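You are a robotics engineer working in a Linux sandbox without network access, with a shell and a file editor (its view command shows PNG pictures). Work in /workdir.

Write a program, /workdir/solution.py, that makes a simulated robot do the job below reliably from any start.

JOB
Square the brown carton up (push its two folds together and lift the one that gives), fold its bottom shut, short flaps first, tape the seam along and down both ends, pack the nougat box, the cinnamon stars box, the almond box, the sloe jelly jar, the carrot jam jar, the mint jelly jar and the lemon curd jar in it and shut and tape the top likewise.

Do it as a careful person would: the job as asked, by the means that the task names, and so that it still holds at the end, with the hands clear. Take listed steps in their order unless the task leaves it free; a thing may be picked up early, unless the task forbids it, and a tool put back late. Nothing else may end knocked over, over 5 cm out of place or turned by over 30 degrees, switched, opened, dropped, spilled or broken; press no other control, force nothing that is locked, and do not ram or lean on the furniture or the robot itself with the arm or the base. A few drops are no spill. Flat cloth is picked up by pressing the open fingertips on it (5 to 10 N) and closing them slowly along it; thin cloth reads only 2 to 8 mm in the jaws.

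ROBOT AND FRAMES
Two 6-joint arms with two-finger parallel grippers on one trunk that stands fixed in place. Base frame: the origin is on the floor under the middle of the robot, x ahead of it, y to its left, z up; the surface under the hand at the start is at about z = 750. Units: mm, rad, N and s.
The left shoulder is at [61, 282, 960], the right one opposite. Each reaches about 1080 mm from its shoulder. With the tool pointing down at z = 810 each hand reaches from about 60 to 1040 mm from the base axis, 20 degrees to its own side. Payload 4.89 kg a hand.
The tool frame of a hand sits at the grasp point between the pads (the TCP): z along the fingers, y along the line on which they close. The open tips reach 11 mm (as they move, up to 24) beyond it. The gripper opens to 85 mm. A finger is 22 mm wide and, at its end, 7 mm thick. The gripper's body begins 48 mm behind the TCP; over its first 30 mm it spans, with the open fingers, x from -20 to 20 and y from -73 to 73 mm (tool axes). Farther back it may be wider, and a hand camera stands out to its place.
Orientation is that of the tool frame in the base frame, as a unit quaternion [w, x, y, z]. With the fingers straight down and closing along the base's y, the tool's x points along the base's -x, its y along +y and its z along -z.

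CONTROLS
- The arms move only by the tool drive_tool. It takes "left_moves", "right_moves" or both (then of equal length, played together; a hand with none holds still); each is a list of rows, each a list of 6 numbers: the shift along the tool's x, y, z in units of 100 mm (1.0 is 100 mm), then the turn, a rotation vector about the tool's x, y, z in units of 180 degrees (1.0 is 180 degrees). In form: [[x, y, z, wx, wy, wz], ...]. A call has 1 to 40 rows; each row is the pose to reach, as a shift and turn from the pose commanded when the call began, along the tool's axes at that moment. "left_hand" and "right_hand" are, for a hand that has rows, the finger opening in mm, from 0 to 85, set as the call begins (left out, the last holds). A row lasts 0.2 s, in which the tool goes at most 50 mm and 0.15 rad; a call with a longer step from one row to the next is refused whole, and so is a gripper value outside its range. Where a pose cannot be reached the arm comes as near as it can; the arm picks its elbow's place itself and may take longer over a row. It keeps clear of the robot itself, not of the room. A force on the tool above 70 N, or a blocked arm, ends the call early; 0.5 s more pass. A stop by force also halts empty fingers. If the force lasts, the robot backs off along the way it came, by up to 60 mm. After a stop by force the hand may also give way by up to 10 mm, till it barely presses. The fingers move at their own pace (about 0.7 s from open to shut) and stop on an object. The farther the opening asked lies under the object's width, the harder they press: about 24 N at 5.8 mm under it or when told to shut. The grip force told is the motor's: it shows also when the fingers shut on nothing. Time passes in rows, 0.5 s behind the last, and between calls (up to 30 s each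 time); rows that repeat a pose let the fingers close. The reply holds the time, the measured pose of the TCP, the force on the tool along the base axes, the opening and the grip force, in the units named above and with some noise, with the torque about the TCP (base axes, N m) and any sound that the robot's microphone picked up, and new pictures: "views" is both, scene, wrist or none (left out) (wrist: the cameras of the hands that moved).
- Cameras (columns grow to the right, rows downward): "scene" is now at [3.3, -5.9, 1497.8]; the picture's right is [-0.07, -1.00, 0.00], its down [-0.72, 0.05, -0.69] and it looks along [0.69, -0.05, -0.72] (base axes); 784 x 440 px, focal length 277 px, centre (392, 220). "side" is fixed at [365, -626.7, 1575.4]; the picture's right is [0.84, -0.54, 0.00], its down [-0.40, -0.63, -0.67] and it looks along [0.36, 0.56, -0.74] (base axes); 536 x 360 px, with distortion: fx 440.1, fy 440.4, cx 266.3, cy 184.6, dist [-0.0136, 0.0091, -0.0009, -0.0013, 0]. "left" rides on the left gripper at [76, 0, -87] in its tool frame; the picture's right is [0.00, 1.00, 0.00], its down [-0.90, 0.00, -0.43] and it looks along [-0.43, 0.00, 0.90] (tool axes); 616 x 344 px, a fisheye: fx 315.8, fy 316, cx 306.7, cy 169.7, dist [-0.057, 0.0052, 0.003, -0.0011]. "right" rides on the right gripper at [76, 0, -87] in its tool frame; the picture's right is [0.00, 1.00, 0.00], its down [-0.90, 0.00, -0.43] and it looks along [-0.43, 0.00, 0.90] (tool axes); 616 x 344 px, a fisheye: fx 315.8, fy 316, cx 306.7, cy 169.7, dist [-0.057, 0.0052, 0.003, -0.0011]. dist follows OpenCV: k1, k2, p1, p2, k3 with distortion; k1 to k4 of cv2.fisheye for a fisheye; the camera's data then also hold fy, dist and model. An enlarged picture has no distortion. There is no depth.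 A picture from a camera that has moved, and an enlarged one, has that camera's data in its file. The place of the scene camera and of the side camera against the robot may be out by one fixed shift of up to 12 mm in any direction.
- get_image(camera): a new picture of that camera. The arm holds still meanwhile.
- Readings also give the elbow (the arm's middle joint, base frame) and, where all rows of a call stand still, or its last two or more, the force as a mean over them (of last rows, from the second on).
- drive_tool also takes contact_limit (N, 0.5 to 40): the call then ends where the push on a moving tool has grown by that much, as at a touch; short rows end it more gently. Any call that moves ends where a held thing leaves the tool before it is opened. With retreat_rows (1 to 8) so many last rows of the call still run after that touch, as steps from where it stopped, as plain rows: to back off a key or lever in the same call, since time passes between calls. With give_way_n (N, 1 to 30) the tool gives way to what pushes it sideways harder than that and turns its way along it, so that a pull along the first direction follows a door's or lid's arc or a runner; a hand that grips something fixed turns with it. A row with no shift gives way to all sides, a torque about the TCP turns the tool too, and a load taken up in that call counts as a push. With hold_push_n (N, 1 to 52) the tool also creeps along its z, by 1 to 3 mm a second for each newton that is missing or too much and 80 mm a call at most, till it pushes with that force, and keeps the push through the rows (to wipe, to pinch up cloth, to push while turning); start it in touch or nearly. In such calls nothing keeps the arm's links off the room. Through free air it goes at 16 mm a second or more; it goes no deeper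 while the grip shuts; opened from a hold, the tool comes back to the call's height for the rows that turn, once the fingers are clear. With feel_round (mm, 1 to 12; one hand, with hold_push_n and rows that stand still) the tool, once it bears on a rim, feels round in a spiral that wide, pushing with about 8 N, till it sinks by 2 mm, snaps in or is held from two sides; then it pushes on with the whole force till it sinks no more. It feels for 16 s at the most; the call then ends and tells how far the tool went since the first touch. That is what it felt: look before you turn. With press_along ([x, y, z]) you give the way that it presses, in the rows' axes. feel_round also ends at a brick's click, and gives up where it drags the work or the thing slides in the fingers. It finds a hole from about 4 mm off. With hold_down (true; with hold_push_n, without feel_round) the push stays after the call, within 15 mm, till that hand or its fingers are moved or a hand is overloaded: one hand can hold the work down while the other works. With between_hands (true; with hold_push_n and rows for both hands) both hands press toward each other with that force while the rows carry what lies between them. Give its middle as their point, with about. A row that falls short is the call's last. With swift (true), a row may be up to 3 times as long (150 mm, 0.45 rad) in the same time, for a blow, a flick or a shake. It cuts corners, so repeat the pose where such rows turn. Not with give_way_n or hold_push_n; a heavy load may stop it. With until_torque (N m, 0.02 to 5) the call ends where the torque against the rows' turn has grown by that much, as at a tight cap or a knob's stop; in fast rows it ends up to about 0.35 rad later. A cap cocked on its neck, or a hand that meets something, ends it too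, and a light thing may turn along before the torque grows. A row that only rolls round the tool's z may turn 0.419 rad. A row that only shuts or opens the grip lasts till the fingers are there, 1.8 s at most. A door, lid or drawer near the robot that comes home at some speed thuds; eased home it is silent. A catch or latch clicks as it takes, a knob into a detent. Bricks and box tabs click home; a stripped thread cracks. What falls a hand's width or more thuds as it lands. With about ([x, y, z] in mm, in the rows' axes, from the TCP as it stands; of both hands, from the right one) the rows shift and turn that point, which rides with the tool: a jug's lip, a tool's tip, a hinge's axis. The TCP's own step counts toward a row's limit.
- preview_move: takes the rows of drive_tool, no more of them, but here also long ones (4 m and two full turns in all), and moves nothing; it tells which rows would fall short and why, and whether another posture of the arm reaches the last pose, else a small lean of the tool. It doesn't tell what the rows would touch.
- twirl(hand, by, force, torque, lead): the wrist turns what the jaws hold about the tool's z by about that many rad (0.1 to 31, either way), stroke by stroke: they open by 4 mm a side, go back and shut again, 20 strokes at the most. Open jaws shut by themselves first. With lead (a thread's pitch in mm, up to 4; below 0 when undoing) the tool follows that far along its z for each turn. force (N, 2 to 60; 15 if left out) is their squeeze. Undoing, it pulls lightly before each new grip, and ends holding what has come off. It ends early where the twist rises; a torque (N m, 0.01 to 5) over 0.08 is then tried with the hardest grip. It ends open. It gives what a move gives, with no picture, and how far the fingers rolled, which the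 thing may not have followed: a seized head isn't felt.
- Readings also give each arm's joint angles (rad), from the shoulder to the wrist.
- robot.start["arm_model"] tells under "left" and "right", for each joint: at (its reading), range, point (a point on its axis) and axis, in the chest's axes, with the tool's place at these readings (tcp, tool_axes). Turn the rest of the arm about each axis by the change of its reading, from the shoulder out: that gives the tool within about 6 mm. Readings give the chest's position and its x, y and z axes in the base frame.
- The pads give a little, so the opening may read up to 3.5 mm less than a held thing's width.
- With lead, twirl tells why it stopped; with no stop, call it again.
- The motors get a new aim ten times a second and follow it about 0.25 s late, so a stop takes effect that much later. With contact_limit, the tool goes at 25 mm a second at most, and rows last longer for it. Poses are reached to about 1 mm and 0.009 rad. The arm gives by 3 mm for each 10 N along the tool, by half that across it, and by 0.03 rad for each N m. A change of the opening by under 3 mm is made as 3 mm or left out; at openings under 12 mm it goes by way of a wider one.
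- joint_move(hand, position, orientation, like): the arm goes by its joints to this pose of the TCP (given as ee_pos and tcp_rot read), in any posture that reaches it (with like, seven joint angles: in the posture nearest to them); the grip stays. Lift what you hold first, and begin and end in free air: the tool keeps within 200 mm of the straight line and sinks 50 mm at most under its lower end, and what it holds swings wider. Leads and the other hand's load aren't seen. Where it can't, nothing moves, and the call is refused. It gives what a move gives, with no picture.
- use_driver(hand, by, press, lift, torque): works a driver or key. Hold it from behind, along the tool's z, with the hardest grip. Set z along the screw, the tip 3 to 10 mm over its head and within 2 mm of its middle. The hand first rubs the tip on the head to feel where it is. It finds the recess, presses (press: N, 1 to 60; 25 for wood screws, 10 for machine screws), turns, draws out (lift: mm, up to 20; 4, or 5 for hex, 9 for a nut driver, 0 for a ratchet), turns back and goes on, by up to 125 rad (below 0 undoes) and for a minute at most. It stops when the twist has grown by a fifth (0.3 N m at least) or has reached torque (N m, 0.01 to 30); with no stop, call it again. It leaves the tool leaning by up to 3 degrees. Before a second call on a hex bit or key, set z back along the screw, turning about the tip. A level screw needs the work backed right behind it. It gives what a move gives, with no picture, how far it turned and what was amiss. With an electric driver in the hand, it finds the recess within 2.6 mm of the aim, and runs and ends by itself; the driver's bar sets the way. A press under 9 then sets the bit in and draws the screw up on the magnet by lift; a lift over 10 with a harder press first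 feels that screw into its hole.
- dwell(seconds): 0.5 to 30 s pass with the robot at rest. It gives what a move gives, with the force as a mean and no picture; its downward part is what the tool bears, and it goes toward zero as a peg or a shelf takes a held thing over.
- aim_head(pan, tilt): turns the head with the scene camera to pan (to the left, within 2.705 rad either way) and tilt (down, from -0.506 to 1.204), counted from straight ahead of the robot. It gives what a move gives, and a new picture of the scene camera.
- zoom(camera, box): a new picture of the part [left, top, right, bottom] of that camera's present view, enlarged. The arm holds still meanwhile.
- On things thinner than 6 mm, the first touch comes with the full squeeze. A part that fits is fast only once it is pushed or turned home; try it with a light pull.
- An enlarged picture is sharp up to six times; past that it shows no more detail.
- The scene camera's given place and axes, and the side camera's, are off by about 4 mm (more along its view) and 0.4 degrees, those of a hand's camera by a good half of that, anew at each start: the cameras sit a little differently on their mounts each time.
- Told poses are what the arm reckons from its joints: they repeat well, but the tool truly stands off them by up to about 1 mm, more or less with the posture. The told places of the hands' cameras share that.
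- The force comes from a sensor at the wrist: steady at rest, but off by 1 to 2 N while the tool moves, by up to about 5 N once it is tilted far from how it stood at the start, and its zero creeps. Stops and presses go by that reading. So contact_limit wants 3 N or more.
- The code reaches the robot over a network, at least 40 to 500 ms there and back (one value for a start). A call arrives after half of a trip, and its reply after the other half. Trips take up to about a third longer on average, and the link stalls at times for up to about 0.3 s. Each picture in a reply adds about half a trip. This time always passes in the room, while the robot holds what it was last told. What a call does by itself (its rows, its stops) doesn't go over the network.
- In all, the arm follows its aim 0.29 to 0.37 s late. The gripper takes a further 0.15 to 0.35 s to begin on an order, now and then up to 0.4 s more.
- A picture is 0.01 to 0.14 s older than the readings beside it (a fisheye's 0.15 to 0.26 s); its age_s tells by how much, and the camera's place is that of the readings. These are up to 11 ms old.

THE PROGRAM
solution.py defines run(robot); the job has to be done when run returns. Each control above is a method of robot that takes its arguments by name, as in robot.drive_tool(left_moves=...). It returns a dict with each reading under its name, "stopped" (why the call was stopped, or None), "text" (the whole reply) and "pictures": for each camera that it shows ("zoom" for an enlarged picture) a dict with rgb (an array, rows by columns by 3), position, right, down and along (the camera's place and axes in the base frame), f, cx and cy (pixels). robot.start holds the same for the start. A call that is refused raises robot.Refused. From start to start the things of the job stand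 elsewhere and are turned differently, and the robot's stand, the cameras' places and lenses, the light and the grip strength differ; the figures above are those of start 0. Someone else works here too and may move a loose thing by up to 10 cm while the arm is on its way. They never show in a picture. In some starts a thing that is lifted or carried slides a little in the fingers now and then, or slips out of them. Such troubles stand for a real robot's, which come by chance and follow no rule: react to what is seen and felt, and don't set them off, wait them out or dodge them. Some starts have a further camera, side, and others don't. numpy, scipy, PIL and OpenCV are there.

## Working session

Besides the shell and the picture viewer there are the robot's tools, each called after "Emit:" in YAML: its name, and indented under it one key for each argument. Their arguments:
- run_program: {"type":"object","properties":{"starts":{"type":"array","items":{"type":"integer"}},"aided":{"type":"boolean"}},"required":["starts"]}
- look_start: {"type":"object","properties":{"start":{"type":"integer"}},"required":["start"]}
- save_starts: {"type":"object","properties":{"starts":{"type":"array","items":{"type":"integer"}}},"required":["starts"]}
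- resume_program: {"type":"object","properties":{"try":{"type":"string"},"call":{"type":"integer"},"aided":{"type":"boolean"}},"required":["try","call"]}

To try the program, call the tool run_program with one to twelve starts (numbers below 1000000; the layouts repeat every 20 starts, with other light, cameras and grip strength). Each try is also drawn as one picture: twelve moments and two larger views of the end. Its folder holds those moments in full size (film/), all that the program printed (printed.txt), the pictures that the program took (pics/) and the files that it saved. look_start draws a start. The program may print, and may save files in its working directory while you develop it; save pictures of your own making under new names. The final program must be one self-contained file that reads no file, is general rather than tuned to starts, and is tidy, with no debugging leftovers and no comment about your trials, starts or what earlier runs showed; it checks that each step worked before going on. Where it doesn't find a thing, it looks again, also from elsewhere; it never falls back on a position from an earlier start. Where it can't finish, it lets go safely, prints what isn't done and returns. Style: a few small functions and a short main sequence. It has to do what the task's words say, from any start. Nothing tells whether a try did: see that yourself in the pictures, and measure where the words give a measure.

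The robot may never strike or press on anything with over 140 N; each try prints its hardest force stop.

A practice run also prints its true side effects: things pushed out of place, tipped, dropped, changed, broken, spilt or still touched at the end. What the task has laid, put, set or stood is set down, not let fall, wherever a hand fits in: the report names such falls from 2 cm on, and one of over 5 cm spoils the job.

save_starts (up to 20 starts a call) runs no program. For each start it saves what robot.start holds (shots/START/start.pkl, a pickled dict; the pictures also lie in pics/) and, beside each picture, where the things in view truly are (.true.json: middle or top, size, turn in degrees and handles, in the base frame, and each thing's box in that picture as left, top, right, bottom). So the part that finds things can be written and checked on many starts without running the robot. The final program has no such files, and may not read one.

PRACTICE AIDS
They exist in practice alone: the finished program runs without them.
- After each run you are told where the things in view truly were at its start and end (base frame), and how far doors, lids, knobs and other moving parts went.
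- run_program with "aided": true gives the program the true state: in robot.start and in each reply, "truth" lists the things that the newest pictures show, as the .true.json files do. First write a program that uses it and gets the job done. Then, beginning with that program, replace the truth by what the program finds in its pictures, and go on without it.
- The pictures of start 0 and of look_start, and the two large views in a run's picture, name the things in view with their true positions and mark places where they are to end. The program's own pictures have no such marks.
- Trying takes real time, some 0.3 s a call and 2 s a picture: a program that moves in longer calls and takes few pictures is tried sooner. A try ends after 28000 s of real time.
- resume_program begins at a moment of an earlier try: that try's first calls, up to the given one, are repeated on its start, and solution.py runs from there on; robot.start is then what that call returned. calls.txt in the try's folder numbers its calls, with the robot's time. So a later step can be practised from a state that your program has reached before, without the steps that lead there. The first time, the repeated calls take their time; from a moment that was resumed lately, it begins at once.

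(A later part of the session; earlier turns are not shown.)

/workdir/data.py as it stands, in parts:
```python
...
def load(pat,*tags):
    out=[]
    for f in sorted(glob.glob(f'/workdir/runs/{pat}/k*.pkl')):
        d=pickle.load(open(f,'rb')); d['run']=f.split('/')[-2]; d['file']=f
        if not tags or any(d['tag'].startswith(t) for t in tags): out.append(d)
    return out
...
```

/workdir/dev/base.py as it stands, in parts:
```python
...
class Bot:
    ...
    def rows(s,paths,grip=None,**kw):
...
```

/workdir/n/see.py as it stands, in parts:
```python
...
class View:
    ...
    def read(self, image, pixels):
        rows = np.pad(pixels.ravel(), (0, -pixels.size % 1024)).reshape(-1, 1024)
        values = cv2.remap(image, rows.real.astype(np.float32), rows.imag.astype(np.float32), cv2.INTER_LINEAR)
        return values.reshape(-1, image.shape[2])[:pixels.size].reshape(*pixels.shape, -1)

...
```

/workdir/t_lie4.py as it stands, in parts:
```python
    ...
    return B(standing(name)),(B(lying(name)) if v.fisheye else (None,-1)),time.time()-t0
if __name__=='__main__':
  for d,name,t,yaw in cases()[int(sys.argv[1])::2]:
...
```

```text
truly, at the start (base frame, mm): nougat box middle [522.0, -408.0, 792.0], turned -81.0 degrees; brown carton inside top [513.0, 87.0, 838.0], turned -90.0 degrees; cinnamon stars box middle [636.0, -403.0, 792.0], turned 94.0 degrees; almond box middle [719.0, -380.0, 792.0], turned -90.0 degrees; sloe jelly jar middle [686.0, 287.0, 794.0], turned 40.0 degrees; carrot jam jar middle [510.0, 288.0, 794.0], turned -151.0 degrees; mint jelly jar middle [600.0, 263.0, 794.0], turned 149.0 degrees; lemon curd jar middle [711.0, 150.0, 794.0], turned -177.0 degrees; red tape gun middle [558.0, -254.0, 791.0], turned 3.0 degrees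; brown carton back top flap middle [640.0, -58.0, 773.0], turned to 0.0 degrees (shut 90.0, open 0.0); brown carton back wall middle [555.0, -58.0, 773.0], turned to 178.0 degrees (shut 90.0, open 0.0); parcel work board middle [565.0, -30.0, 756.0], turned -90.0 degrees; brown carton back bottom flap middle [470.0, -57.0, 773.0], turned to 0.0 degrees (shut 90.0, open 0.0); carton leaflet middle [855.0, -30.0, 883.0], turned -90.0 degrees; brown carton left bottom flap middle [474.0, 120.0, 770.0], turned to 0.0 degrees (shut 90.0, open 0.0); brown carton left wall middle [555.0, 120.0, 770.0], turned to 2.0 degrees (shut 90.0, open 0.0)
truly, at the end (base frame, mm): brown carton middle [530.0, -76.0, 812.0], turned 178.0 degrees; nougat box middle [534.0, 45.0, 795.0], turned -2.0 degrees; brown carton inside top [533.0, -2.0, 770.0], turned 178.0 degrees; cinnamon stars box middle [530.0, -52.0, 795.0], turned 178.0 degrees; almond box middle [532.0, 0.0, 795.0], turned 178.0 degrees; sloe jelly jar middle [600.0, 28.0, 801.0], turned 40.0 degrees; carrot jam jar middle [467.0, 32.0, 801.0], turned -162.0 degrees; mint jelly jar middle [467.0, -27.0, 801.0], turned 153.0 degrees; lemon curd jar middle [596.0, -32.0, 801.0], turned -125.0 degrees; red tape gun middle [561.0, -255.0, 791.0], turned 3.0 degrees; brown carton front top flap middle [531.0, -39.0, 860.0], turned to 90.3 degrees (shut 90.0, open 0.0); brown carton left top flap middle [602.0, -5.0, 856.0], turned to 90.0 degrees (shut 90.0, open 0.0); brown carton back top flap middle [533.0, 36.0, 860.0], turned to 90.3 degrees (shut 90.0, open 0.0); brown carton right top flap middle [462.0, 2.0, 856.0], turned to 90.0 degrees (shut 90.0, open 0.0); brown carton back wall middle [534.0, 73.0, 812.0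], turned to 90.8 degrees (shut 90.0, open 0.0)
truly, parts that move: brown carton back top flap turns from 90 (shut) to 0 (open) degrees: 0 at the start, -36 to 90.7 on the way, 90.3 at the end; brown carton back wall turns from 90 (shut) to 0 (open) degrees: 178 at the start, 85.1 to 178 on the way, 90.8 at the end; brown carton back bottom flap turns from 90 (shut) to 0 (open) degrees: 0 at the start, -1.3 to 90.5 on the way, 90 at the end; brown carton left bottom flap turns from 90 (shut) to 0 (open) degrees: 0 at the start, -1.8 to 98 on the way, 89.7 at the end; brown carton left wall turns from 90 (shut) to 0 (open) degrees: 2 at the start, 2 to 94.9 on the way, 89.2 at the end; brown carton left top flap turns from 90 (shut) to 0 (open) degrees: 0 at the start, 0 to 96.7 on the way, 90 at the end; brown carton right bottom flap turns from 90 (shut) to 0 (open) degrees: -0 at the start, -0 to 98 on the way, 89.9 at the end; brown carton front bottom flap turns from 90 (shut) to 0 (open) degrees: -0 at the start, -1.3 to 90.3 on the way, 90 at the end
Trouble: the tape does not lie along the seam and down both ends
Trouble: stopped in row 7 (left hand): the held thing left the tool; the commanded pose is now the measured one
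The carton is packed and taped.

start 209: the program ran to its end; ended at 586 s after 236 calls; force stops 0; side effects: none; picture: runs/046_start209/film.png
truly, at the start (base frame, mm): brown carton middle [605.0, 87.0, 764.0], turned -90.0 degrees; nougat box middle [675.0, -392.0, 792.0], turned -73.0 degrees; brown carton inside top [563.0, 87.0, 838.0], turned -90.0 degrees; cinnamon stars box middle [548.0, -418.0, 792.0], turned -140.0 degrees; almond box middle [749.0, -389.0, 792.0], turned 70.0 degrees; sloe jelly jar middle [686.0, 359.0, 794.0], turned -117.0 degrees; carrot jam jar middle [699.0, 256.0, 794.0], turned 58.0 degrees; mint jelly jar middle [546.0, 325.0, 794.0], turned -146.0 degrees; lemon curd jar middle [785.0, 277.0, 794.0], turned -148.0 degrees; red tape gun middle [608.0, -254.0, 791.0], turned 3.0 degrees; brown carton back wall middle [605.0, -58.0, 773.0], turned to 178.0 degrees (shut 90.0, open 0.0); brown carton back top flap middle [690.0, -58.0, 773.0], turned to 0.0 degrees (shut 90.0, open 0.0); brown carton back bottom flap middle [520.0, -58.0, 773.0], turned to 0.0 degrees (shut 90.0, open 0.0); parcel work board middle [615.0, -30.0, 756.0], turned -90.0 degrees; brown carton left bottom flap middle [524.0, 120.0, 770.0], turned to 0.0 degrees (shut 90.0, open 0.0); brown carton left wall middle [605.0, 120.0, 770.0], turned to 2.0 degrees (shut 90.0, open 0.0)
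truly, at the end (base frame, mm): brown carton middle [556.0, -76.0, 812.0], turned 179.0 degrees; nougat box middle [558.0, 45.0, 795.0], turned -2.0 degrees; brown carton inside top [558.0, -2.0, 770.0], turned 179.0 degrees; cinnamon stars box middle [554.0, -49.0, 795.0], turned 178.0 degrees; almond box middle [556.0, -1.0, 795.0], turned -2.0 degrees; sloe jelly jar middle [490.0, -30.0, 801.0], turned -113.0 degrees; carrot jam jar middle [623.0, 26.0, 801.0], turned 63.0 degrees; mint jelly jar middle [492.0, 30.0, 801.0], turned -153.0 degrees; lemon curd jar middle [623.0, -33.0, 801.0], turned -154.0 degrees; red tape gun middle [610.0, -256.0, 791.0], turned 2.0 degrees; brown carton front top flap middle [557.0, -39.0, 860.0], turned to 90.3 degrees (shut 90.0, open 0.0); brown carton back top flap middle [558.0, 35.0, 860.0], turned to 90.3 degrees (shut 90.0, open 0.0); brown carton right top flap middle [488.0, 0.0, 856.0], turned to 90.0 degrees (shut 90.0, open 0.0); brown carton left top flap middle [627.0, -3.0, 856.0], turned to 90.0 degrees (shut 90.0, open 0.0); brown carton back wall middle [559.0, 72.0, 812.0], turned to 90.1 degrees (shut 90.0, open 0.0)
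truly, parts that move: brown carton back wall turns from 90 (shut) to 0 (open) degrees: 178 at the start, 84.6 to 178 on the way, 90.1 at the end; brown carton back top flap turns from 90 (shut) to 0 (open) degrees: 0 at the start, -34.8 to 90.9 on the way, 90.3 at the end; brown carton back bottom flap turns from 90 (shut) to 0 (open) degrees: 0 at the start, -1.4 to 90.7 on the way, 90 at the end; brown carton left bottom flap turns from 90 (shut) to 0 (open) degrees: 0 at the start, -1.9 to 99.6 on the way, 89.7 at the end; brown carton left wall turns from 90 (shut) to 0 (open) degrees: 2 at the start, 2 to 95.4 on the way, 89.9 at the end; brown carton right bottom flap turns from 90 (shut) to 0 (open) degrees: -0 at the start, -0 to 100.6 on the way, 89.9 at the end; brown carton right top flap turns from 90 (shut) to 0 (open) degrees: -0 at the start, -0 to 98.2 on the way, 90 at the end; brown carton right wall turns from 90 (shut) to 0 (open) degrees: 2 at the start, 2 to 95.4 on the way, 89.9 at the end
The carton is packed and taped.

start 212: the program ran to its end; ended at 520 s after 250 calls; force stops 0; side effects: none; picture: runs/046_start212/film.png
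truly, at the start (base frame, mm): brown carton middle [605.0, 87.0, 764.0], turned -90.0 degrees; nougat box middle [667.0, -418.0, 792.0], turned -101.0 degrees; brown carton inside top [563.0, 87.0, 838.0], turned -90.0 degrees; cinnamon stars box middle [578.0, -415.0, 792.0], turned 64.0 degrees; almond box middle [769.0, -380.0, 792.0], turned -90.0 degrees; sloe jelly jar middle [665.0, 346.0, 794.0], turned 12.0 degrees; carrot jam jar middle [672.0, 239.0, 794.0], turned -57.0 degrees; mint jelly jar middle [482.0, 247.0, 794.0], turned 152.0 degrees; lemon curd jar middle [562.0, 309.0, 794.0], turned 63.0 degrees; red tape gun middle [608.0, -254.0, 791.0], turned 3.0 degrees; brown carton left bottom flap middle [524.0, 120.0, 770.0], turned to 0.0 degrees (shut 90.0, open 0.0); brown carton left wall middle [605.0, 120.0, 770.0], turned to 2.0 degrees (shut 90.0, open 0.0); brown carton front bottom flap middle [520.0, 87.0, 764.0], turned to -0.0 degrees (shut 90.0, open 0.0); brown carton left top flap middle [686.0, 120.0, 770.0], turned to 0.0 degrees (shut 90.0, open 0.0); brown carton front top flap middle [690.0, 87.0, 764.0], turned to -0.0 degrees (shut 90.0, open 0.0); brown carton right top flap middle [686.0, -90.0, 766.0], turned to -0.0 degrees (shut 90.0, open 0.0)
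truly, at the end (base frame, mm): brown carton middle [556.0, -74.0, 812.0], turned 179.0 degrees; nougat box middle [557.0, 42.0, 795.0], turned 179.0 degrees; brown carton inside top [557.0, 0.0, 770.0], turned 179.0 degrees; cinnamon stars box middle [555.0, -51.0, 795.0], turned -1.0 degrees; almond box middle [555.0, -2.0, 795.0], turned -1.0 degrees; sloe jelly jar middle [622.0, 31.0, 801.0], turned 17.0 degrees; carrot jam jar middle [621.0, -30.0, 801.0], turned -53.0 degrees; mint jelly jar middle [491.0, 31.0, 801.0], turned 145.0 degrees; lemon curd jar middle [489.0, -28.0, 801.0], turned 68.0 degrees; red tape gun middle [615.0, -254.0, 791.0], turned 3.0 degrees; brown carton front top flap middle [556.0, -38.0, 860.0], turned to 90.3 degrees (shut 90.0, open 0.0); brown carton back top flap middle [557.0, 37.0, 860.0], turned to 90.3 degrees (shut 90.0, open 0.0); brown carton right top flap middle [487.0, 1.0, 856.0], turned to 90.0 degrees (shut 90.0, open 0.0); brown carton back wall middle [558.0, 74.0, 812.0], turned to 90.2 degrees (shut 90.0, open 0.0); brown carton left top flap middle [626.0, -1.0, 856.0], turned to 90.0 degrees (shut 90.0, open 0.0)
truly, parts that move: brown carton left bottom flap turns from 90 (shut) to 0 (open) degrees: 0 at the start, -1.7 to 97.9 on the way, 89.7 at the end; brown carton left wall turns from 90 (shut) to 0 (open) degrees: 2 at the start, 2 to 94.4 on the way, 89.8 at the end; brown carton front bottom flap turns from 90 (shut) to 0 (open) degrees: -0 at the start, -1.1 to 90.3 on the way, 90 at the end; brown carton left top flap turns from 90 (shut) to 0 (open) degrees: 0 at the start, 0 to 96.7 on the way, 90 at the end; brown carton front top flap turns from 90 (shut) to 0 (open) degrees: -0 at the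 start, -35.2 to 90.3 on the way, 90.3 at the end; brown carton right top flap turns from 90 (shut) to 0 (open) degrees: -0 at the start, -0 to 96.9 on the way, 90 at the end; brown carton right bottom flap turns from 90 (shut) to 0 (open) degrees: -0 at the start, -0 to 98.3 on the way, 89.9 at the end; brown carton right wall turns from 90 (shut) to 0 (open) degrees: 2 at the start, 2 to 92.5 on the way, 89.8 at the end
Trouble: stopped in row 8 (right hand): the held thing left the tool; the commanded pose is now the measured one
The carton is packed and taped.

start 215: the program ran to its end; ended at 564 s after 239 calls; force stops 0; side effects: none; picture: runs/046_start215/film.png
truly, at the start (base frame, mm): brown carton middle [555.0, 137.0, 764.0], turned -90.0 degrees; nougat box middle [558.0, -320.0, 792.0], turned 21.0 degrees; brown carton inside top [513.0, 137.0, 838.0], turned -90.0 degrees; cinnamon stars box middle [653.0, -330.0, 792.0], turned -90.0 degrees; almond box middle [719.0, -330.0, 792.0], turned -90.0 degrees; sloe jelly jar middle [621.0, 357.0, 794.0], turned -14.0 degrees; carrot jam jar middle [715.0, 48.0, 794.0], turned -178.0 degrees; mint jelly jar middle [455.0, 299.0, 794.0], turned 110.0 degrees; lemon curd jar middle [720.0, 301.0, 794.0], turned 36.0 degrees; red tape gun middle [559.0, -204.0, 791.0], turned 3.0 degrees; brown carton left top flap middle [636.0, 170.0, 770.0], turned to 0.0 degrees (shut 90.0, open 0.0); brown carton left wall middle [555.0, 170.0, 770.0], turned to 2.0 degrees (shut 90.0, open 0.0); brown carton back wall middle [555.0, -7.0, 773.0], turned to 178.0 degrees (shut 90.0, open 0.0); brown carton back bottom flap middle [470.0, -7.0, 773.0], turned to 0.0 degrees (shut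 90.0, open 0.0); brown carton left bottom flap middle [474.0, 170.0, 770.0], turned to 0.0 degrees (shut 90.0, open 0.0); brown carton back top flap middle [640.0, -7.0, 773.0], turned to 0.0 degrees (shut 90.0, open 0.0)
truly, at the end (base frame, mm): brown carton middle [531.0, -32.0, 812.0], turned 179.0 degrees; nougat box middle [531.0, 89.0, 795.0], turned 0.0 degrees; brown carton inside top [532.0, 43.0, 770.0], turned 179.0 degrees; cinnamon stars box middle [530.0, -5.0, 795.0], turned 179.0 degrees; almond box middle [531.0, 39.0, 795.0], turned -1.0 degrees; sloe jelly jar middle [464.0, 12.0, 801.0], turned -15.0 degrees; carrot jam jar middle [596.0, 70.0, 801.0], turned 113.0 degrees; mint jelly jar middle [466.0, 70.0, 801.0], turned 103.0 degrees; lemon curd jar middle [597.0, 10.0, 801.0], turned 30.0 degrees; red tape gun middle [561.0, -204.0, 791.0], turned 3.0 degrees; brown carton back top flap middle [532.0, 80.0, 860.0], turned to 90.3 degrees (shut 90.0, open 0.0); brown carton back wall middle [533.0, 117.0, 812.0], turned to 90.1 degrees (shut 90.0, open 0.0); brown carton front top flap middle [531.0, 5.0, 860.0], turned to 90.3 degrees (shut 90.0, open 0.0); brown carton left top flap middle [602.0, 42.0, 856.0], turned to 90.0 degrees (shut 90.0, open 0.0); brown carton right top flap middle [462.0, 44.0, 856.0], turned to 90.0 degrees (shut 90.0, open 0.0)
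truly, parts that move: brown carton left top flap turns from 90 (shut) to 0 (open) degrees: 0 at the start, 0 to 98 on the way, 90 at the end; brown carton left wall turns from 90 (shut) to 0 (open) degrees: 2 at the start, 2 to 95.1 on the way, 89.9 at the end; brown carton back wall turns from 90 (shut) to 0 (open) degrees: 178 at the start, 84.9 to 178 on the way, 90.1 at the end; brown carton back bottom flap turns from 90 (shut) to 0 (open) degrees: 0 at the start, -1.4 to 90.5 on the way, 90 at the end; brown carton left bottom flap turns from 90 (shut) to 0 (open) degrees: 0 at the start, -1.4 to 97.9 on the way, 89.7 at the end; brown carton back top flap turns from 90 (shut) to 0 (open) degrees: 0 at the start, -35.2 to 90.9 on the way, 90.3 at the end; brown carton front bottom flap turns from 90 (shut) to 0 (open) degrees: -0 at the start, -1.4 to 90.3 on the way, 90 at the end; brown carton front top flap turns from 90 (shut) to 0 (open) degrees: -0 at the start, -36.2 to 90.3 on the way, 90.3 at the end
Trouble: stopped in row 5 (left hand): the held thing left the tool; the commanded pose is now the measured one
The carton is packed and taped.

start 216: the program ran to its end; ended at 538 s after 241 calls; force stops 0; side effects: none; picture: runs/046_start216/film.png
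truly, at the start (base frame, mm): brown carton middle [555.0, 237.0, 764.0], turned -90.0 degrees; nougat box middle [493.0, -231.0, 792.0], turned -68.0 degrees; brown carton inside top [513.0, 237.0, 838.0], turned -90.0 degrees; cinnamon stars box middle [607.0, -253.0, 792.0], turned -159.0 degrees; almond box middle [719.0, -230.0, 792.0], turned -90.0 degrees; sloe jelly jar middle [704.0, 394.0, 794.0], turned 90.0 degrees; carrot jam jar middle [560.0, 486.0, 794.0], turned 89.0 degrees; mint jelly jar middle [446.0, 437.0, 794.0], turned -151.0 degrees; lemon curd jar middle [728.0, 495.0, 794.0], turned 41.0 degrees; red tape gun middle [559.0, -104.0, 791.0], turned 3.0 degrees; brown carton back wall middle [555.0, 92.0, 773.0], turned to 178.0 degrees (shut 90.0, open 0.0); brown carton left bottom flap middle [474.0, 270.0, 770.0], turned to 0.0 degrees (shut 90.0, open 0.0); brown carton left wall middle [555.0, 270.0, 770.0], turned to 2.0 degrees (shut 90.0, open 0.0); brown carton back top flap middle [640.0, 92.0, 773.0], turned to 0.0 degrees (shut 90.0, open 0.0); brown carton back bottom flap middle [470.0, 93.0, 773.0], turned to 0.0 degrees (shut 90.0, open 0.0); brown carton left top flap middle [636.0, 270.0, 770.0], turned to 0.0 degrees (shut 90.0, open 0.0)
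truly, at the end (base frame, mm): brown carton middle [530.0, 62.0, 812.0], turned 178.0 degrees; nougat box middle [533.0, 180.0, 795.0], turned -2.0 degrees; brown carton inside top [533.0, 136.0, 770.0], turned 178.0 degrees; cinnamon stars box middle [530.0, 90.0, 795.0], turned 178.0 degrees; almond box middle [531.0, 133.0, 795.0], turned -2.0 degrees; sloe jelly jar middle [599.0, 163.0, 801.0], turned 94.0 degrees; carrot jam jar middle [466.0, 109.0, 801.0], turned 92.0 degrees; mint jelly jar middle [469.0, 166.0, 801.0], turned -162.0 degrees; lemon curd jar middle [597.0, 103.0, 801.0], turned 38.0 degrees; brown carton back top flap middle [535.0, 173.0, 860.0], turned to 90.3 degrees (shut 90.0, open 0.0); brown carton back wall middle [537.0, 210.0, 812.0], turned to 90.1 degrees (shut 90.0, open 0.0); brown carton right top flap middle [464.0, 139.0, 856.0], turned to 90.0 degrees (shut 90.0, open 0.0); brown carton left top flap middle [603.0, 133.0, 856.0], turned to 90.0 degrees (shut 90.0, open 0.0); brown carton front top flap middle [532.0, 99.0, 860.0], turned to 90.3 degrees (shut 90.0, open 0.0); brown carton right wall middle [427.0, 140.0, 812.0], turned to 89.9 degrees (shut 90.0, open 0.0); brown carton left wall middle [640.0, 132.0, 812.0], turned to 89.9 degrees (shut 90.0, open 0.0)
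truly, parts that move: brown carton back wall turns from 90 (shut) to 0 (open) degrees: 178 at the start, 85.2 to 178 on the way, 90.1 at the end; brown carton left bottom flap turns from 90 (shut) to 0 (open) degrees: 0 at the start, -2.3 to 98.6 on the way, 89.7 at the end; brown carton left wall turns from 90 (shut) to 0 (open) degrees: 2 at the start, 2 to 94.8 on the way, 89.9 at the end; brown carton back top flap turns from 90 (shut) to 0 (open) degrees: 0 at the start, -35 to 90.9 on the way, 90.3 at the end; brown carton back bottom flap turns from 90 (shut) to 0 (open) degrees: 0 at the start, -1.5 to 90.6 on the way, 90.1 at the end; brown carton left top flap turns from 90 (shut) to 0 (open) degrees: 0 at the start, 0 to 98.1 on the way, 90 at the end; brown carton front bottom flap turns from 90 (shut) to 0 (open) degrees: -0 at the start, -1.5 to 90.3 on the way, 90 at the end; brown carton front top flap turns from 90 (shut) to 0 (open) degrees: -0 at the start, -35.8 to 90.3 on the way, 90.3 at the end
The carton is packed and taped.

start 203: the program ran to its end; ended at 535 s after 231 calls; force stops 0; side effects: none; picture: runs/046_start203/film.png
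truly, at the start (base frame, mm): brown carton middle [555.0, 137.0, 764.0], turned -90.0 degrees; nougat box middle [554.0, -358.0, 792.0], turned 146.0 degrees; brown carton inside top [513.0, 137.0, 838.0], turned -90.0 degrees; cinnamon stars box middle [653.0, -330.0, 792.0], turned -90.0 degrees; almond box middle [715.0, -362.0, 792.0], turned 73.0 degrees; sloe jelly jar middle [574.0, 397.0, 794.0], turned 143.0 degrees; carrot jam jar middle [469.0, 359.0, 794.0], turned 117.0 degrees; mint jelly jar middle [706.0, 366.0, 794.0], turned 158.0 degrees; lemon curd jar middle [692.0, 292.0, 794.0], turned -84.0 degrees; red tape gun middle [558.0, -204.0, 791.0], turned 3.0 degrees; brown carton back wall middle [555.0, -8.0, 773.0], turned to 178.0 degrees (shut 90.0, open 0.0); brown carton back bottom flap middle [470.0, -7.0, 773.0], turned to 0.0 degrees (shut 90.0, open 0.0); brown carton back top flap middle [640.0, -8.0, 773.0], turned to 0.0 degrees (shut 90.0, open 0.0); parcel work board middle [565.0, 20.0, 756.0], turned -90.0 degrees; brown carton left bottom flap middle [474.0, 170.0, 770.0], turned to 0.0 degrees (shut 90.0, open 0.0); brown carton left wall middle [555.0, 170.0, 770.0], turned to 2.0 degrees (shut 90.0, open 0.0)
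truly, at the end (base frame, mm): brown carton middle [529.0, -35.0, 812.0], turned 177.0 degrees; nougat box middle [534.0, 88.0, 795.0], turned 177.0 degrees; brown carton inside top [533.0, 39.0, 770.0], turned 177.0 degrees; cinnamon stars box middle [529.0, -6.0, 795.0], turned 177.0 degrees; almond box middle [533.0, 42.0, 795.0], turned -3.0 degrees; sloe jelly jar middle [464.0, 15.0, 801.0], turned 147.0 degrees; carrot jam jar middle [468.0, 72.0, 801.0], turned 108.0 degrees; mint jelly jar middle [596.0, 7.0, 801.0], turned -167.0 degrees; lemon curd jar middle [599.0, 66.0, 801.0], turned -81.0 degrees; red tape gun middle [561.0, -206.0, 791.0], turned 2.0 degrees; brown carton back top flap middle [535.0, 77.0, 860.0], turned to 90.3 degrees (shut 90.0, open 0.0); brown carton back wall middle [537.0, 114.0, 812.0], turned to 90.1 degrees (shut 90.0, open 0.0); brown carton front top flap middle [531.0, 2.0, 860.0], turned to 90.3 degrees (shut 90.0, open 0.0); brown carton right top flap middle [463.0, 43.0, 856.0], turned to 90.0 degrees (shut 90.0, open 0.0); brown carton left top flap middle [603.0, 36.0, 856.0], turned to 90.0 degrees (shut 90.0, open 0.0)
truly, parts that move: brown carton back wall turns from 90 (shut) to 0 (open) degrees: 178 at the start, 85.2 to 178 on the way, 90.1 at the end; brown carton back bottom flap turns from 90 (shut) to 0 (open) degrees: 0 at the start, -1.4 to 90.5 on the way, 90 at the end; brown carton back top flap turns from 90 (shut) to 0 (open) degrees: 0 at the start, -35.3 to 90.8 on the way, 90.3 at the end; brown carton left bottom flap turns from 90 (shut) to 0 (open) degrees: 0 at the start, -1.5 to 98.1 on the way, 89.7 at the end; brown carton left wall turns from 90 (shut) to 0 (open) degrees: 2 at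 the start, 2 to 94.8 on the way, 89.9 at the end; brown carton left top flap turns from 90 (shut) to 0 (open) degrees: 0 at the start, 0 to 96.6 on the way, 90 at the end; brown carton front bottom flap turns from 90 (shut) to 0 (open) degrees: -0 at the start, -1.5 to 90.3 on the way, 90 at the end; brown carton front top flap turns from 90 (shut) to 0 (open) degrees: -0 at the start, -34.9 to 90.3 on the way, 90.3 at the end
The carton is packed and taped.

start 204: the program ran to its end; ended at 545 s after 239 calls; force stops 0; side effects: none; picture: runs/046_start204/film.png
truly, at the start (base frame, mm): brown carton middle [605.0, 87.0, 764.0], turned -90.0 degrees; nougat box middle [575.0, -384.0, 792.0], turned 121.0 degrees; brown carton inside top [563.0, 87.0, 838.0], turned -90.0 degrees; cinnamon stars box middle [703.0, -401.0, 792.0], turned -118.0 degrees; almond box middle [769.0, -380.0, 792.0], turned -90.0 degrees; sloe jelly jar middle [752.0, 327.0, 794.0], turned -151.0 degrees; carrot jam jar middle [567.0, 358.0, 794.0], turned 178.0 degrees; mint jelly jar middle [667.0, 311.0, 794.0], turned -127.0 degrees; lemon curd jar middle [763.0, 242.0, 794.0], turned -109.0 degrees; red tape gun middle [608.0, -254.0, 791.0], turned 3.0 degrees; brown carton right bottom flap middle [524.0, -90.0, 766.0], turned to -0.0 degrees (shut 90.0, open 0.0); brown carton back bottom flap middle [520.0, -58.0, 773.0], turned to 0.0 degrees (shut 90.0, open 0.0); brown carton right wall middle [605.0, -90.0, 766.0], turned to 2.0 degrees (shut 90.0, open 0.0); brown carton back wall middle [605.0, -58.0, 773.0], turned to 178.0 degrees (shut 90.0, open 0.0); brown carton left wall middle [605.0, 120.0, 770.0], turned to 2.0 degrees (shut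 90.0, open 0.0); brown carton left bottom flap middle [524.0, 120.0, 770.0], turned to 0.0 degrees (shut 90.0, open 0.0)
truly, at the end (base frame, mm): brown carton middle [557.0, -79.0, 812.0], turned 179.0 degrees; nougat box middle [558.0, 39.0, 795.0], turned 180.0 degrees; brown carton inside top [558.0, -5.0, 770.0], turned 179.0 degrees; cinnamon stars box middle [558.0, -54.0, 795.0], turned -1.0 degrees; almond box middle [557.0, -5.0, 795.0], turned 180.0 degrees; sloe jelly jar middle [623.0, 24.0, 801.0], turned -145.0 degrees; carrot jam jar middle [493.0, 25.0, 801.0], turned 170.0 degrees; mint jelly jar middle [492.0, -36.0, 801.0], turned -121.0 degrees; lemon curd jar middle [625.0, -35.0, 801.0], turned -115.0 degrees; red tape gun middle [610.0, -252.0, 791.0], turned 2.0 degrees; brown carton front top flap middle [558.0, -42.0, 860.0], turned to 90.3 degrees (shut 90.0, open 0.0); brown carton right top flap middle [488.0, -4.0, 856.0], turned to 90.0 degrees (shut 90.0, open 0.0); brown carton back top flap middle [559.0, 33.0, 860.0], turned to 90.3 degrees (shut 90.0, open 0.0); brown carton left top flap middle [628.0, -5.0, 856.0], turned to 90.0 degrees (shut 90.0, open 0.0); brown carton back wall middle [559.0, 70.0, 812.0], turned to 90.0 degrees (shut 90.0, open 0.0)
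truly, parts that move: brown carton right bottom flap turns from 90 (shut) to 0 (open) degrees: -0 at the start, -0 to 98.1 on the way, 89.7 at the end; brown carton back bottom flap turns from 90 (shut) to 0 (open) degrees: 0 at the start, -1.5 to 90.5 on the way, 90 at the end; brown carton right wall turns from 90 (shut) to 0 (open) degrees: 2 at the start, 2 to 94.7 on the way, 90 at the end; brown carton back wall turns from 90 (shut) to 0 (open) degrees: 178 at the start, 85.3 to 178 on the way, 90 at the end; brown carton left wall turns from 90 (shut) to 0 (open) degrees: 2 at the start, 2 to 94.7 on the way, 90 at the end; brown carton left bottom flap turns from 90 (shut) to 0 (open) degrees: 0 at the start, -1.5 to 97.9 on the way, 89.7 at the end; brown carton back top flap turns from 90 (shut) to 0 (open) degrees: 0 at the start, -35.1 to 90.8 on the way, 90.3 at the end; brown carton right top flap turns from 90 (shut) to 0 (open) degrees: -0 at the start, -0 to 97 on the way, 90 at the end
Trouble: the fingers missed the cinnamon stars box
The carton is packed and taped.

start 211: the program ran to its end; ended at 517 s after 246 calls; force stops 0; side effects: none; picture: runs/046_start211/film.png
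truly, at the start (base frame, mm): nougat box middle [629.0, -443.0, 792.0], turned -90.0 degrees; brown carton inside top [558.0, 25.0, 838.0], turned -90.0 degrees; cinnamon stars box middle [701.0, -467.0, 792.0], turned 61.0 degrees; almond box middle [761.0, -444.0, 792.0], turned -90.0 degrees; sloe jelly jar middle [717.0, 283.0, 794.0], turned -167.0 degrees; carrot jam jar middle [580.0, 245.0, 794.0], turned -106.0 degrees; mint jelly jar middle [670.0, 184.0, 794.0], turned -19.0 degrees; lemon curd jar middle [749.0, 171.0, 794.0], turned 167.0 degrees; brown carton left wall middle [601.0, 57.0, 770.0], turned to 2.0 degrees (shut 90.0, open 0.0); red tape gun middle [601.0, -317.0, 791.0], turned 3.0 degrees; brown carton left top flap middle [682.0, 56.0, 770.0], turned to 0.0 degrees (shut 90.0, open 0.0); brown carton left bottom flap middle [520.0, 58.0, 770.0], turned to 0.0 degrees (shut 90.0, open 0.0); brown carton front top flap middle [686.0, 24.0, 764.0], turned to -0.0 degrees (shut 90.0, open 0.0); brown carton front bottom flap middle [515.0, 25.0, 764.0], turned to -0.0 degrees (shut 90.0, open 0.0); brown carton back top flap middle [684.0, -121.0, 773.0], turned to 0.0 degrees (shut 90.0, open 0.0); brown carton back wall middle [599.0, -120.0, 773.0], turned to 178.0 degrees (shut 90.0, open 0.0)
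truly, at the end (base frame, mm): brown carton middle [549.0, -78.0, 812.0], turned 176.0 degrees; nougat box middle [555.0, 41.0, 795.0], turned 176.0 degrees; brown carton inside top [554.0, -4.0, 770.0], turned 176.0 degrees; cinnamon stars box middle [548.0, -49.0, 795.0], turned 176.0 degrees; almond box middle [552.0, -4.0, 795.0], turned 176.0 degrees; sloe jelly jar middle [485.0, -29.0, 801.0], turned -119.0 degrees; carrot jam jar middle [490.0, 30.0, 801.0], turned -115.0 degrees; mint jelly jar middle [618.0, 22.0, 801.0], turned 149.0 degrees; lemon curd jar middle [616.0, -40.0, 801.0], turned 142.0 degrees; red tape gun middle [608.0, -316.0, 791.0], turned 2.0 degrees; brown carton front top flap middle [551.0, -41.0, 860.0], turned to 90.3 degrees (shut 90.0, open 0.0); brown carton left top flap middle [623.0, -9.0, 856.0], turned to 90.0 degrees (shut 90.0, open 0.0); brown carton back top flap middle [556.0, 33.0, 860.0], turned to 90.3 degrees (shut 90.0, open 0.0); brown carton right top flap middle [484.0, 1.0, 856.0], turned to 90.0 degrees (shut 90.0, open 0.0); brown carton back wall middle [558.0, 70.0, 812.0], turned to 90.2 degrees (shut 90.0, open 0.0); parcel work board middle [610.0, -93.0, 756.0], turned -90.0 degrees
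truly, parts that move: brown carton left wall turns from 90 (shut) to 0 (open) degrees: 2 at the start, 2 to 94.5 on the way, 89.8 at the end; brown carton left top flap turns from 90 (shut) to 0 (open) degrees: 0 at the start, 0 to 96.7 on the way, 90 at the end; brown carton left bottom flap turns from 90 (shut) to 0 (open) degrees: 0 at the start, -1.1 to 98.3 on the way, 89.7 at the end; brown carton front top flap turns from 90 (shut) to 0 (open) degrees: -0 at the start, -34.8 to 90.3 on the way, 90.3 at the end; brown carton front bottom flap turns from 90 (shut) to 0 (open) degrees: -0 at the start, -1.5 to 90.3 on the way, 90 at the end; brown carton back top flap turns from 90 (shut) to 0 (open) degrees: 0 at the start, -35.3 to 90.8 on the way, 90.3 at the end; brown carton back wall turns from 90 (shut) to 0 (open) degrees: 178 at the start, 85.5 to 178 on the way, 90.2 at the end; brown carton right bottom flap turns from 90 (shut) to 0 (open) degrees: -0 at the start, -0 to 99.1 on the way, 89.9 at the end
Trouble: the fingers missed the sloe jelly jar
The carton is packed and taped.

start 217: the program ran to its end; ended at 545 s after 233 calls; force stops 0; side effects: none; picture: runs/046_start217/film.png
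truly, at the start (base frame, mm): brown carton middle [599.0, 32.0, 764.0], turned -90.0 degrees; nougat box middle [553.0, -463.0, 792.0], turned 3.0 degrees; brown carton inside top [557.0, 32.0, 838.0], turned -90.0 degrees; cinnamon stars box middle [748.0, -119.0, 792.0], turned -73.0 degrees; almond box middle [700.0, -426.0, 792.0], turned 12.0 degrees; sloe jelly jar middle [773.0, 301.0, 794.0], turned -153.0 degrees; carrot jam jar middle [521.0, 233.0, 794.0], turned 78.0 degrees; mint jelly jar middle [741.0, 185.0, 794.0], turned -158.0 degrees; lemon curd jar middle [619.0, 267.0, 794.0], turned -23.0 degrees; brown carton back bottom flap middle [514.0, -113.0, 773.0], turned to 0.0 degrees (shut 90.0, open 0.0); brown carton right bottom flap middle [517.0, -145.0, 766.0], turned to -0.0 degrees (shut 90.0, open 0.0); brown carton back wall middle [599.0, -113.0, 773.0], turned to 178.0 degrees (shut 90.0, open 0.0); brown carton right wall middle [598.0, -146.0, 766.0], turned to 2.0 degrees (shut 90.0, open 0.0); red tape gun middle [601.0, -309.0, 791.0], turned 3.0 degrees; parcel work board middle [609.0, -86.0, 756.0], turned -90.0 degrees; brown carton back top flap middle [684.0, -114.0, 773.0], turned to 0.0 degrees (shut 90.0, open 0.0)
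truly, at the end (base frame, mm): brown carton middle [550.0, -73.0, 812.0], turned 178.0 degrees; nougat box middle [554.0, 47.0, 795.0], turned -2.0 degrees; brown carton inside top [552.0, 1.0, 770.0], turned 178.0 degrees; cinnamon stars box middle [550.0, -45.0, 795.0], turned 178.0 degrees; almond box middle [551.0, 1.0, 795.0], turned -2.0 degrees; sloe jelly jar middle [618.0, -32.0, 801.0], turned -163.0 degrees; carrot jam jar middle [489.0, 34.0, 801.0], turned 69.0 degrees; mint jelly jar middle [619.0, 29.0, 801.0], turned -123.0 degrees; lemon curd jar middle [487.0, -23.0, 801.0], turned -19.0 degrees; red tape gun middle [603.0, -307.0, 791.0], turned 2.0 degrees; brown carton front top flap middle [551.0, -37.0, 860.0], turned to 90.3 degrees (shut 90.0, open 0.0); brown carton back top flap middle [554.0, 38.0, 860.0], turned to 90.3 degrees (shut 90.0, open 0.0); brown carton back wall middle [555.0, 75.0, 812.0], turned to 90.1 degrees (shut 90.0, open 0.0); brown carton right top flap middle [483.0, 3.0, 856.0], turned to 90.0 degrees (shut 90.0, open 0.0); brown carton left top flap middle [622.0, -2.0, 856.0], turned to 90.0 degrees (shut 90.0, open 0.0); parcel work board middle [609.0, -86.0, 756.0], turned -90.0 degrees
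truly, parts that move: brown carton back bottom flap turns from 90 (shut) to 0 (open) degrees: 0 at the start, -1.5 to 90.5 on the way, 90 at the end; brown carton right bottom flap turns from 90 (shut) to 0 (open) degrees: -0 at the start, -0 to 98.7 on the way, 89.7 at the end; brown carton back wall turns from 90 (shut) to 0 (open) degrees: 178 at the start, 85.4 to 178 on the way, 90.1 at the end; brown carton right wall turns from 90 (shut) to 0 (open) degrees: 2 at the start, 2 to 94.6 on the way, 89.9 at the end; brown carton back top flap turns from 90 (shut) to 0 (open) degrees: 0 at the start, -36.1 to 90.8 on the way, 90.3 at the end; brown carton left bottom flap turns from 90 (shut) to 0 (open) degrees: 0 at the start, -1.8 to 98.5 on the way, 89.7 at the end; brown carton left wall turns from 90 (shut) to 0 (open) degrees: 2 at the start, 2 to 94.6 on the way, 89.9 at the end; brown carton right top flap turns from 90 (shut) to 0 (open) degrees: -0 at the start, -0 to 97.5 on the way, 90 at the end
The carton is packed and taped.
```

```bash
cd /workdir && ls runs/046_start202 runs/046_start202/film runs/046_start202/pics | head -90 | paste -s; head -5 runs/046_start202/calls.txt | cut -c1-300; cat runs/046_start202/printed.txt
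```

```text
runs/046_start202:	calls.txt	film	film.png	pics	printed.txt	solution.py		runs/046_start202/film:	00_0s.png	01_28s.png	02_58s.png	03_100s.png	04_127s.png	05_160s.png	06_200s.png	07_251s.png	08_313s.png	09_395s.png	10_492s.png	11_585s.png		runs/046_start202/pics:	000_left.json	000_left.png	000_right.json	000_right.png	000_scene.json	000_scene.png	000_side.json	000_side.png	002_zoom.json	002_zoom.png	003_zoom.json	003_zoom.png	004_zoom.json	004_zoom.png	009_left.json	009_left.png	011_right.json	011_right.png	015_left.json	015_left.png	017_right.json	017_right.png	020_zoom.json	020_zoom.png	021_zoom.json	021_zoom.png	022_zoom.json	022_zoom.png	025_zoom.json	025_zoom.png	032_zoom.json	032_zoom.png	033_zoom.json	033_zoom.png	046_zoom.json	046_zoom.png	047_zoom.json	047_zoom.png	051_zoom.json	051_zoom.png	058_zoom.json	058_zoom.png	059_zoom.json	059_zoom.png	060_zoom.json	060_zoom.png	064_right.json	064_right.png	072_right.json	072_right.png	073_zoom.json	073_zoom.png	100_zoom.json	100_zoom.png	101_zoom.json	101_zoom.png	106_zoom.json	106_zoom.png	107_zoom.json	107_zoom.png	111_right.json	111_right.png	118_right.json	118_right.png	119_zoom.json	119_zoom.png	145_zoom.json
1 3.4 s drive_tool
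2 3.6 s zoom
3 4.2 s zoom
4 5.1 s zoom
5 12.3 s drive_tool
Trouble: the tape does not lie along the seam and down both ends
The carton is packed and taped.
```

View /workdir/runs/046_start202/film.png

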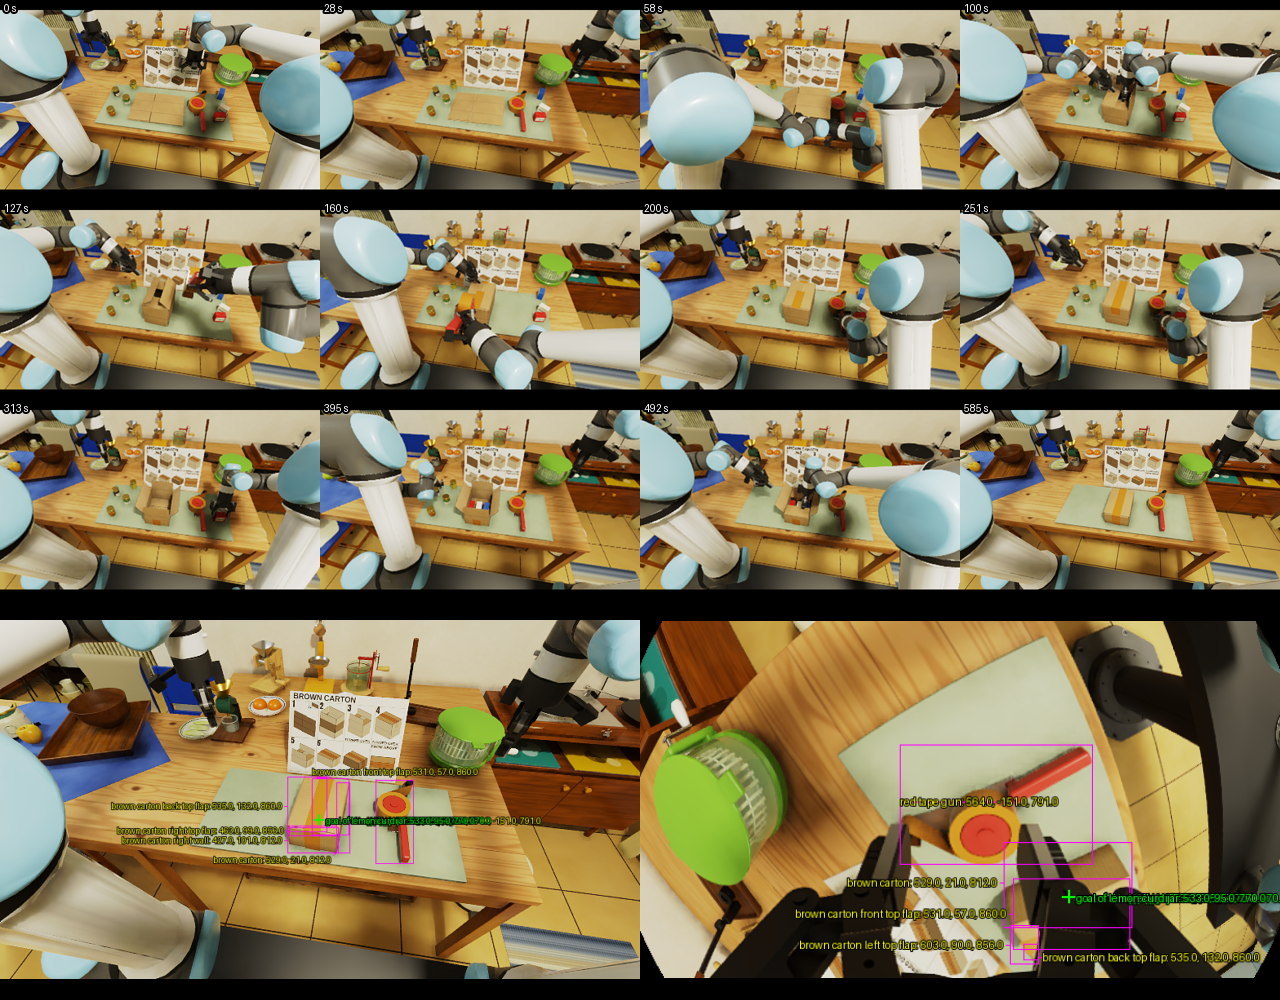

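```bash
cd /workdir && cat > t_final.py <<'E'
"sheets of the tape checks of a round: python3 t_final.py 046"
import sys,glob,json,cv2,numpy as np,os
def pics(r): return sorted(f for f in glob.glob(r+'/pics/*.png') if not os.path.basename(f).startswith('000'))
def checks(r):
    P=pics(r); k=[os.path.basename(p)[4:-4] for p in P]; out=[]
    for i in range(2,len(P)):
        if k[i]=='left' and k[i-1]==k[i-2]=='zoom':
            j=json.load(open(P[i][:-3]+'json')); j=j.get('camera',j)
            n=[int(os.path.basename(P[i-d])[:3]) for d in (0,1,2)]
            if n[0]-n[1]==3 and n[1]-n[2]==1: out.append((P[i-1],P[i]))
    return out
def tile(f,crop,size,label=''):
    im=cv2.imread(f); h,w=im.shape[:2]; im=cv2.resize(im[int(crop[1]*h):int(crop[3]*h),int(crop[0]*w):int(crop[2]*w)],size,interpolation=cv2.INTER_AREA)
    cv2.putText(im,label,(3,14),0,0.5,(0,0,0),3); cv2.putText(im,label,(3,14),0,0.5,(255,255,255),1); return im
if __name__=='__main__':
    R=sorted(glob.glob(f'runs/{sys.argv[1]}_start*')); rows=[]
    for r in R:
        C=checks(r); print(r,[os.path.basename(c[1])[:3] for c in C])
        row=[]
        for t,(z,l) in zip(('bottom','top'),(C[0],C[-1])):
            row+=[tile(z,(.3,.2,.7,.95),(200,210),r[-3:]+' '+t),tile(l,(.2,0,.8,.75),(200,210))]
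        rows.append(np.hstack(row))
    while len(rows)%2: rows.append(rows[0]*0)
    cv2.imwrite('v/m.png',np.vstack([np.hstack(rows[i:i+2]) for i in range(0,len(rows),2)]))
E
python3 t_final.py 046
```

```text
runs/046_start200 ['270']
runs/046_start201 ['278']
runs/046_start202 ['149']
runs/046_start203 ['268']
runs/046_start204 []Traceback (most recent call last):
  File "/workdir/t_final.py", line 20, in <module>
    for t,(z,l) in zip(('bottom','top'),(C[0],C[-1])):
                                         ~^^^
IndexError: list index out of range
```

View /workdir/v/m.png

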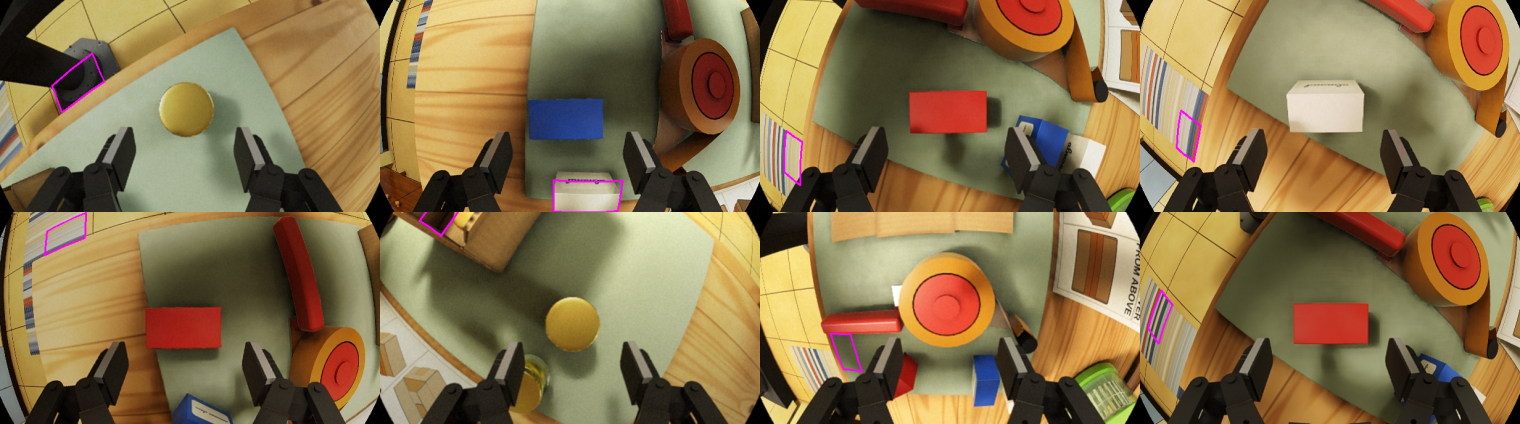

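```bash
cd /workdir && ls runs/046_start204/pics/*.png | xargs -n1 basename | paste -s; cat runs/046_start204/pics/$(ls runs/046_start204/pics | grep left.json | tail -1) | head -c 900
```

```text
000_left.png	000_right.png	000_scene.png	000_side.png	002_zoom.png	003_zoom.png	004_zoom.png	008_left.png	010_right.png	014_left.png	016_right.png	019_zoom.png	020_zoom.png	021_zoom.png	024_zoom.png	031_zoom.png	032_zoom.png	045_zoom.png	046_zoom.png	051_zoom.png	058_zoom.png	059_zoom.png	060_zoom.png	064_right.png	072_right.png	073_zoom.png	102_zoom.png	103_zoom.png	107_left.png	109_zoom.png	124_zoom.png	125_zoom.png	129_zoom.png	133_right.png	136_zoom.png	145_right.png	155_right.png	159_zoom.png	168_right.png	171_zoom.png	182_left.png	185_zoom.png	194_left.png	197_zoom.png	206_left.png	209_zoom.png	218_left.png	221_zoom.png	229_zoom.png	232_zoom.png	238_zoom.png	239_zoom.png	240_zoom.png	243_right.png	250_right.png	251_zoom.png	273_zoom.png	274_zoom.png	278_left.png
{"position": [744.7, 49.0, 1038.4], "right": [0.4875, -0.8731, 0.0013], "down": [-0.7884, -0.4396, 0.4303], "along": [-0.3752, -0.2108, -0.9027], "f": 315.8, "cx": 306.7, "cy": 169.7, "fy": 316.0, "dist": [-0.057, 0.0052, 0.003, -0.0011], "model": "fisheye", "age_s": 0.231}
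```

```bash
cd /workdir && python3 - <<'E'
s=open('t_final.py').read()
a=s.index("            j=json.load"); b=s.index("    return out")
s=s[:a]+"""            j=json.load(open(P[i][:-3]+'json'))
            if j['right'][0]>0.35 and j['right'][1]<-0.75 and j['along'][2]<-0.89 and 1025<j['position'][2]<1125: out.append((P[i-1],P[i]))
"""+s[b:]
open('t_final.py','w').write(s)
E
python3 t_final.py 046
```

```text
runs/046_start200 ['107', '270']
runs/046_start201 ['111', '278']
runs/046_start202 ['149', '308']
runs/046_start203 ['105', '268']
runs/046_start204 ['107', '278']
runs/046_start205 ['148', '322']
runs/046_start209 ['112', '275']
runs/046_start211 ['106', '285']
runs/046_start212 ['106', '288']
runs/046_start215 ['104', '278']
runs/046_start216 ['105', '280']
runs/046_start217 ['104', '270']
```

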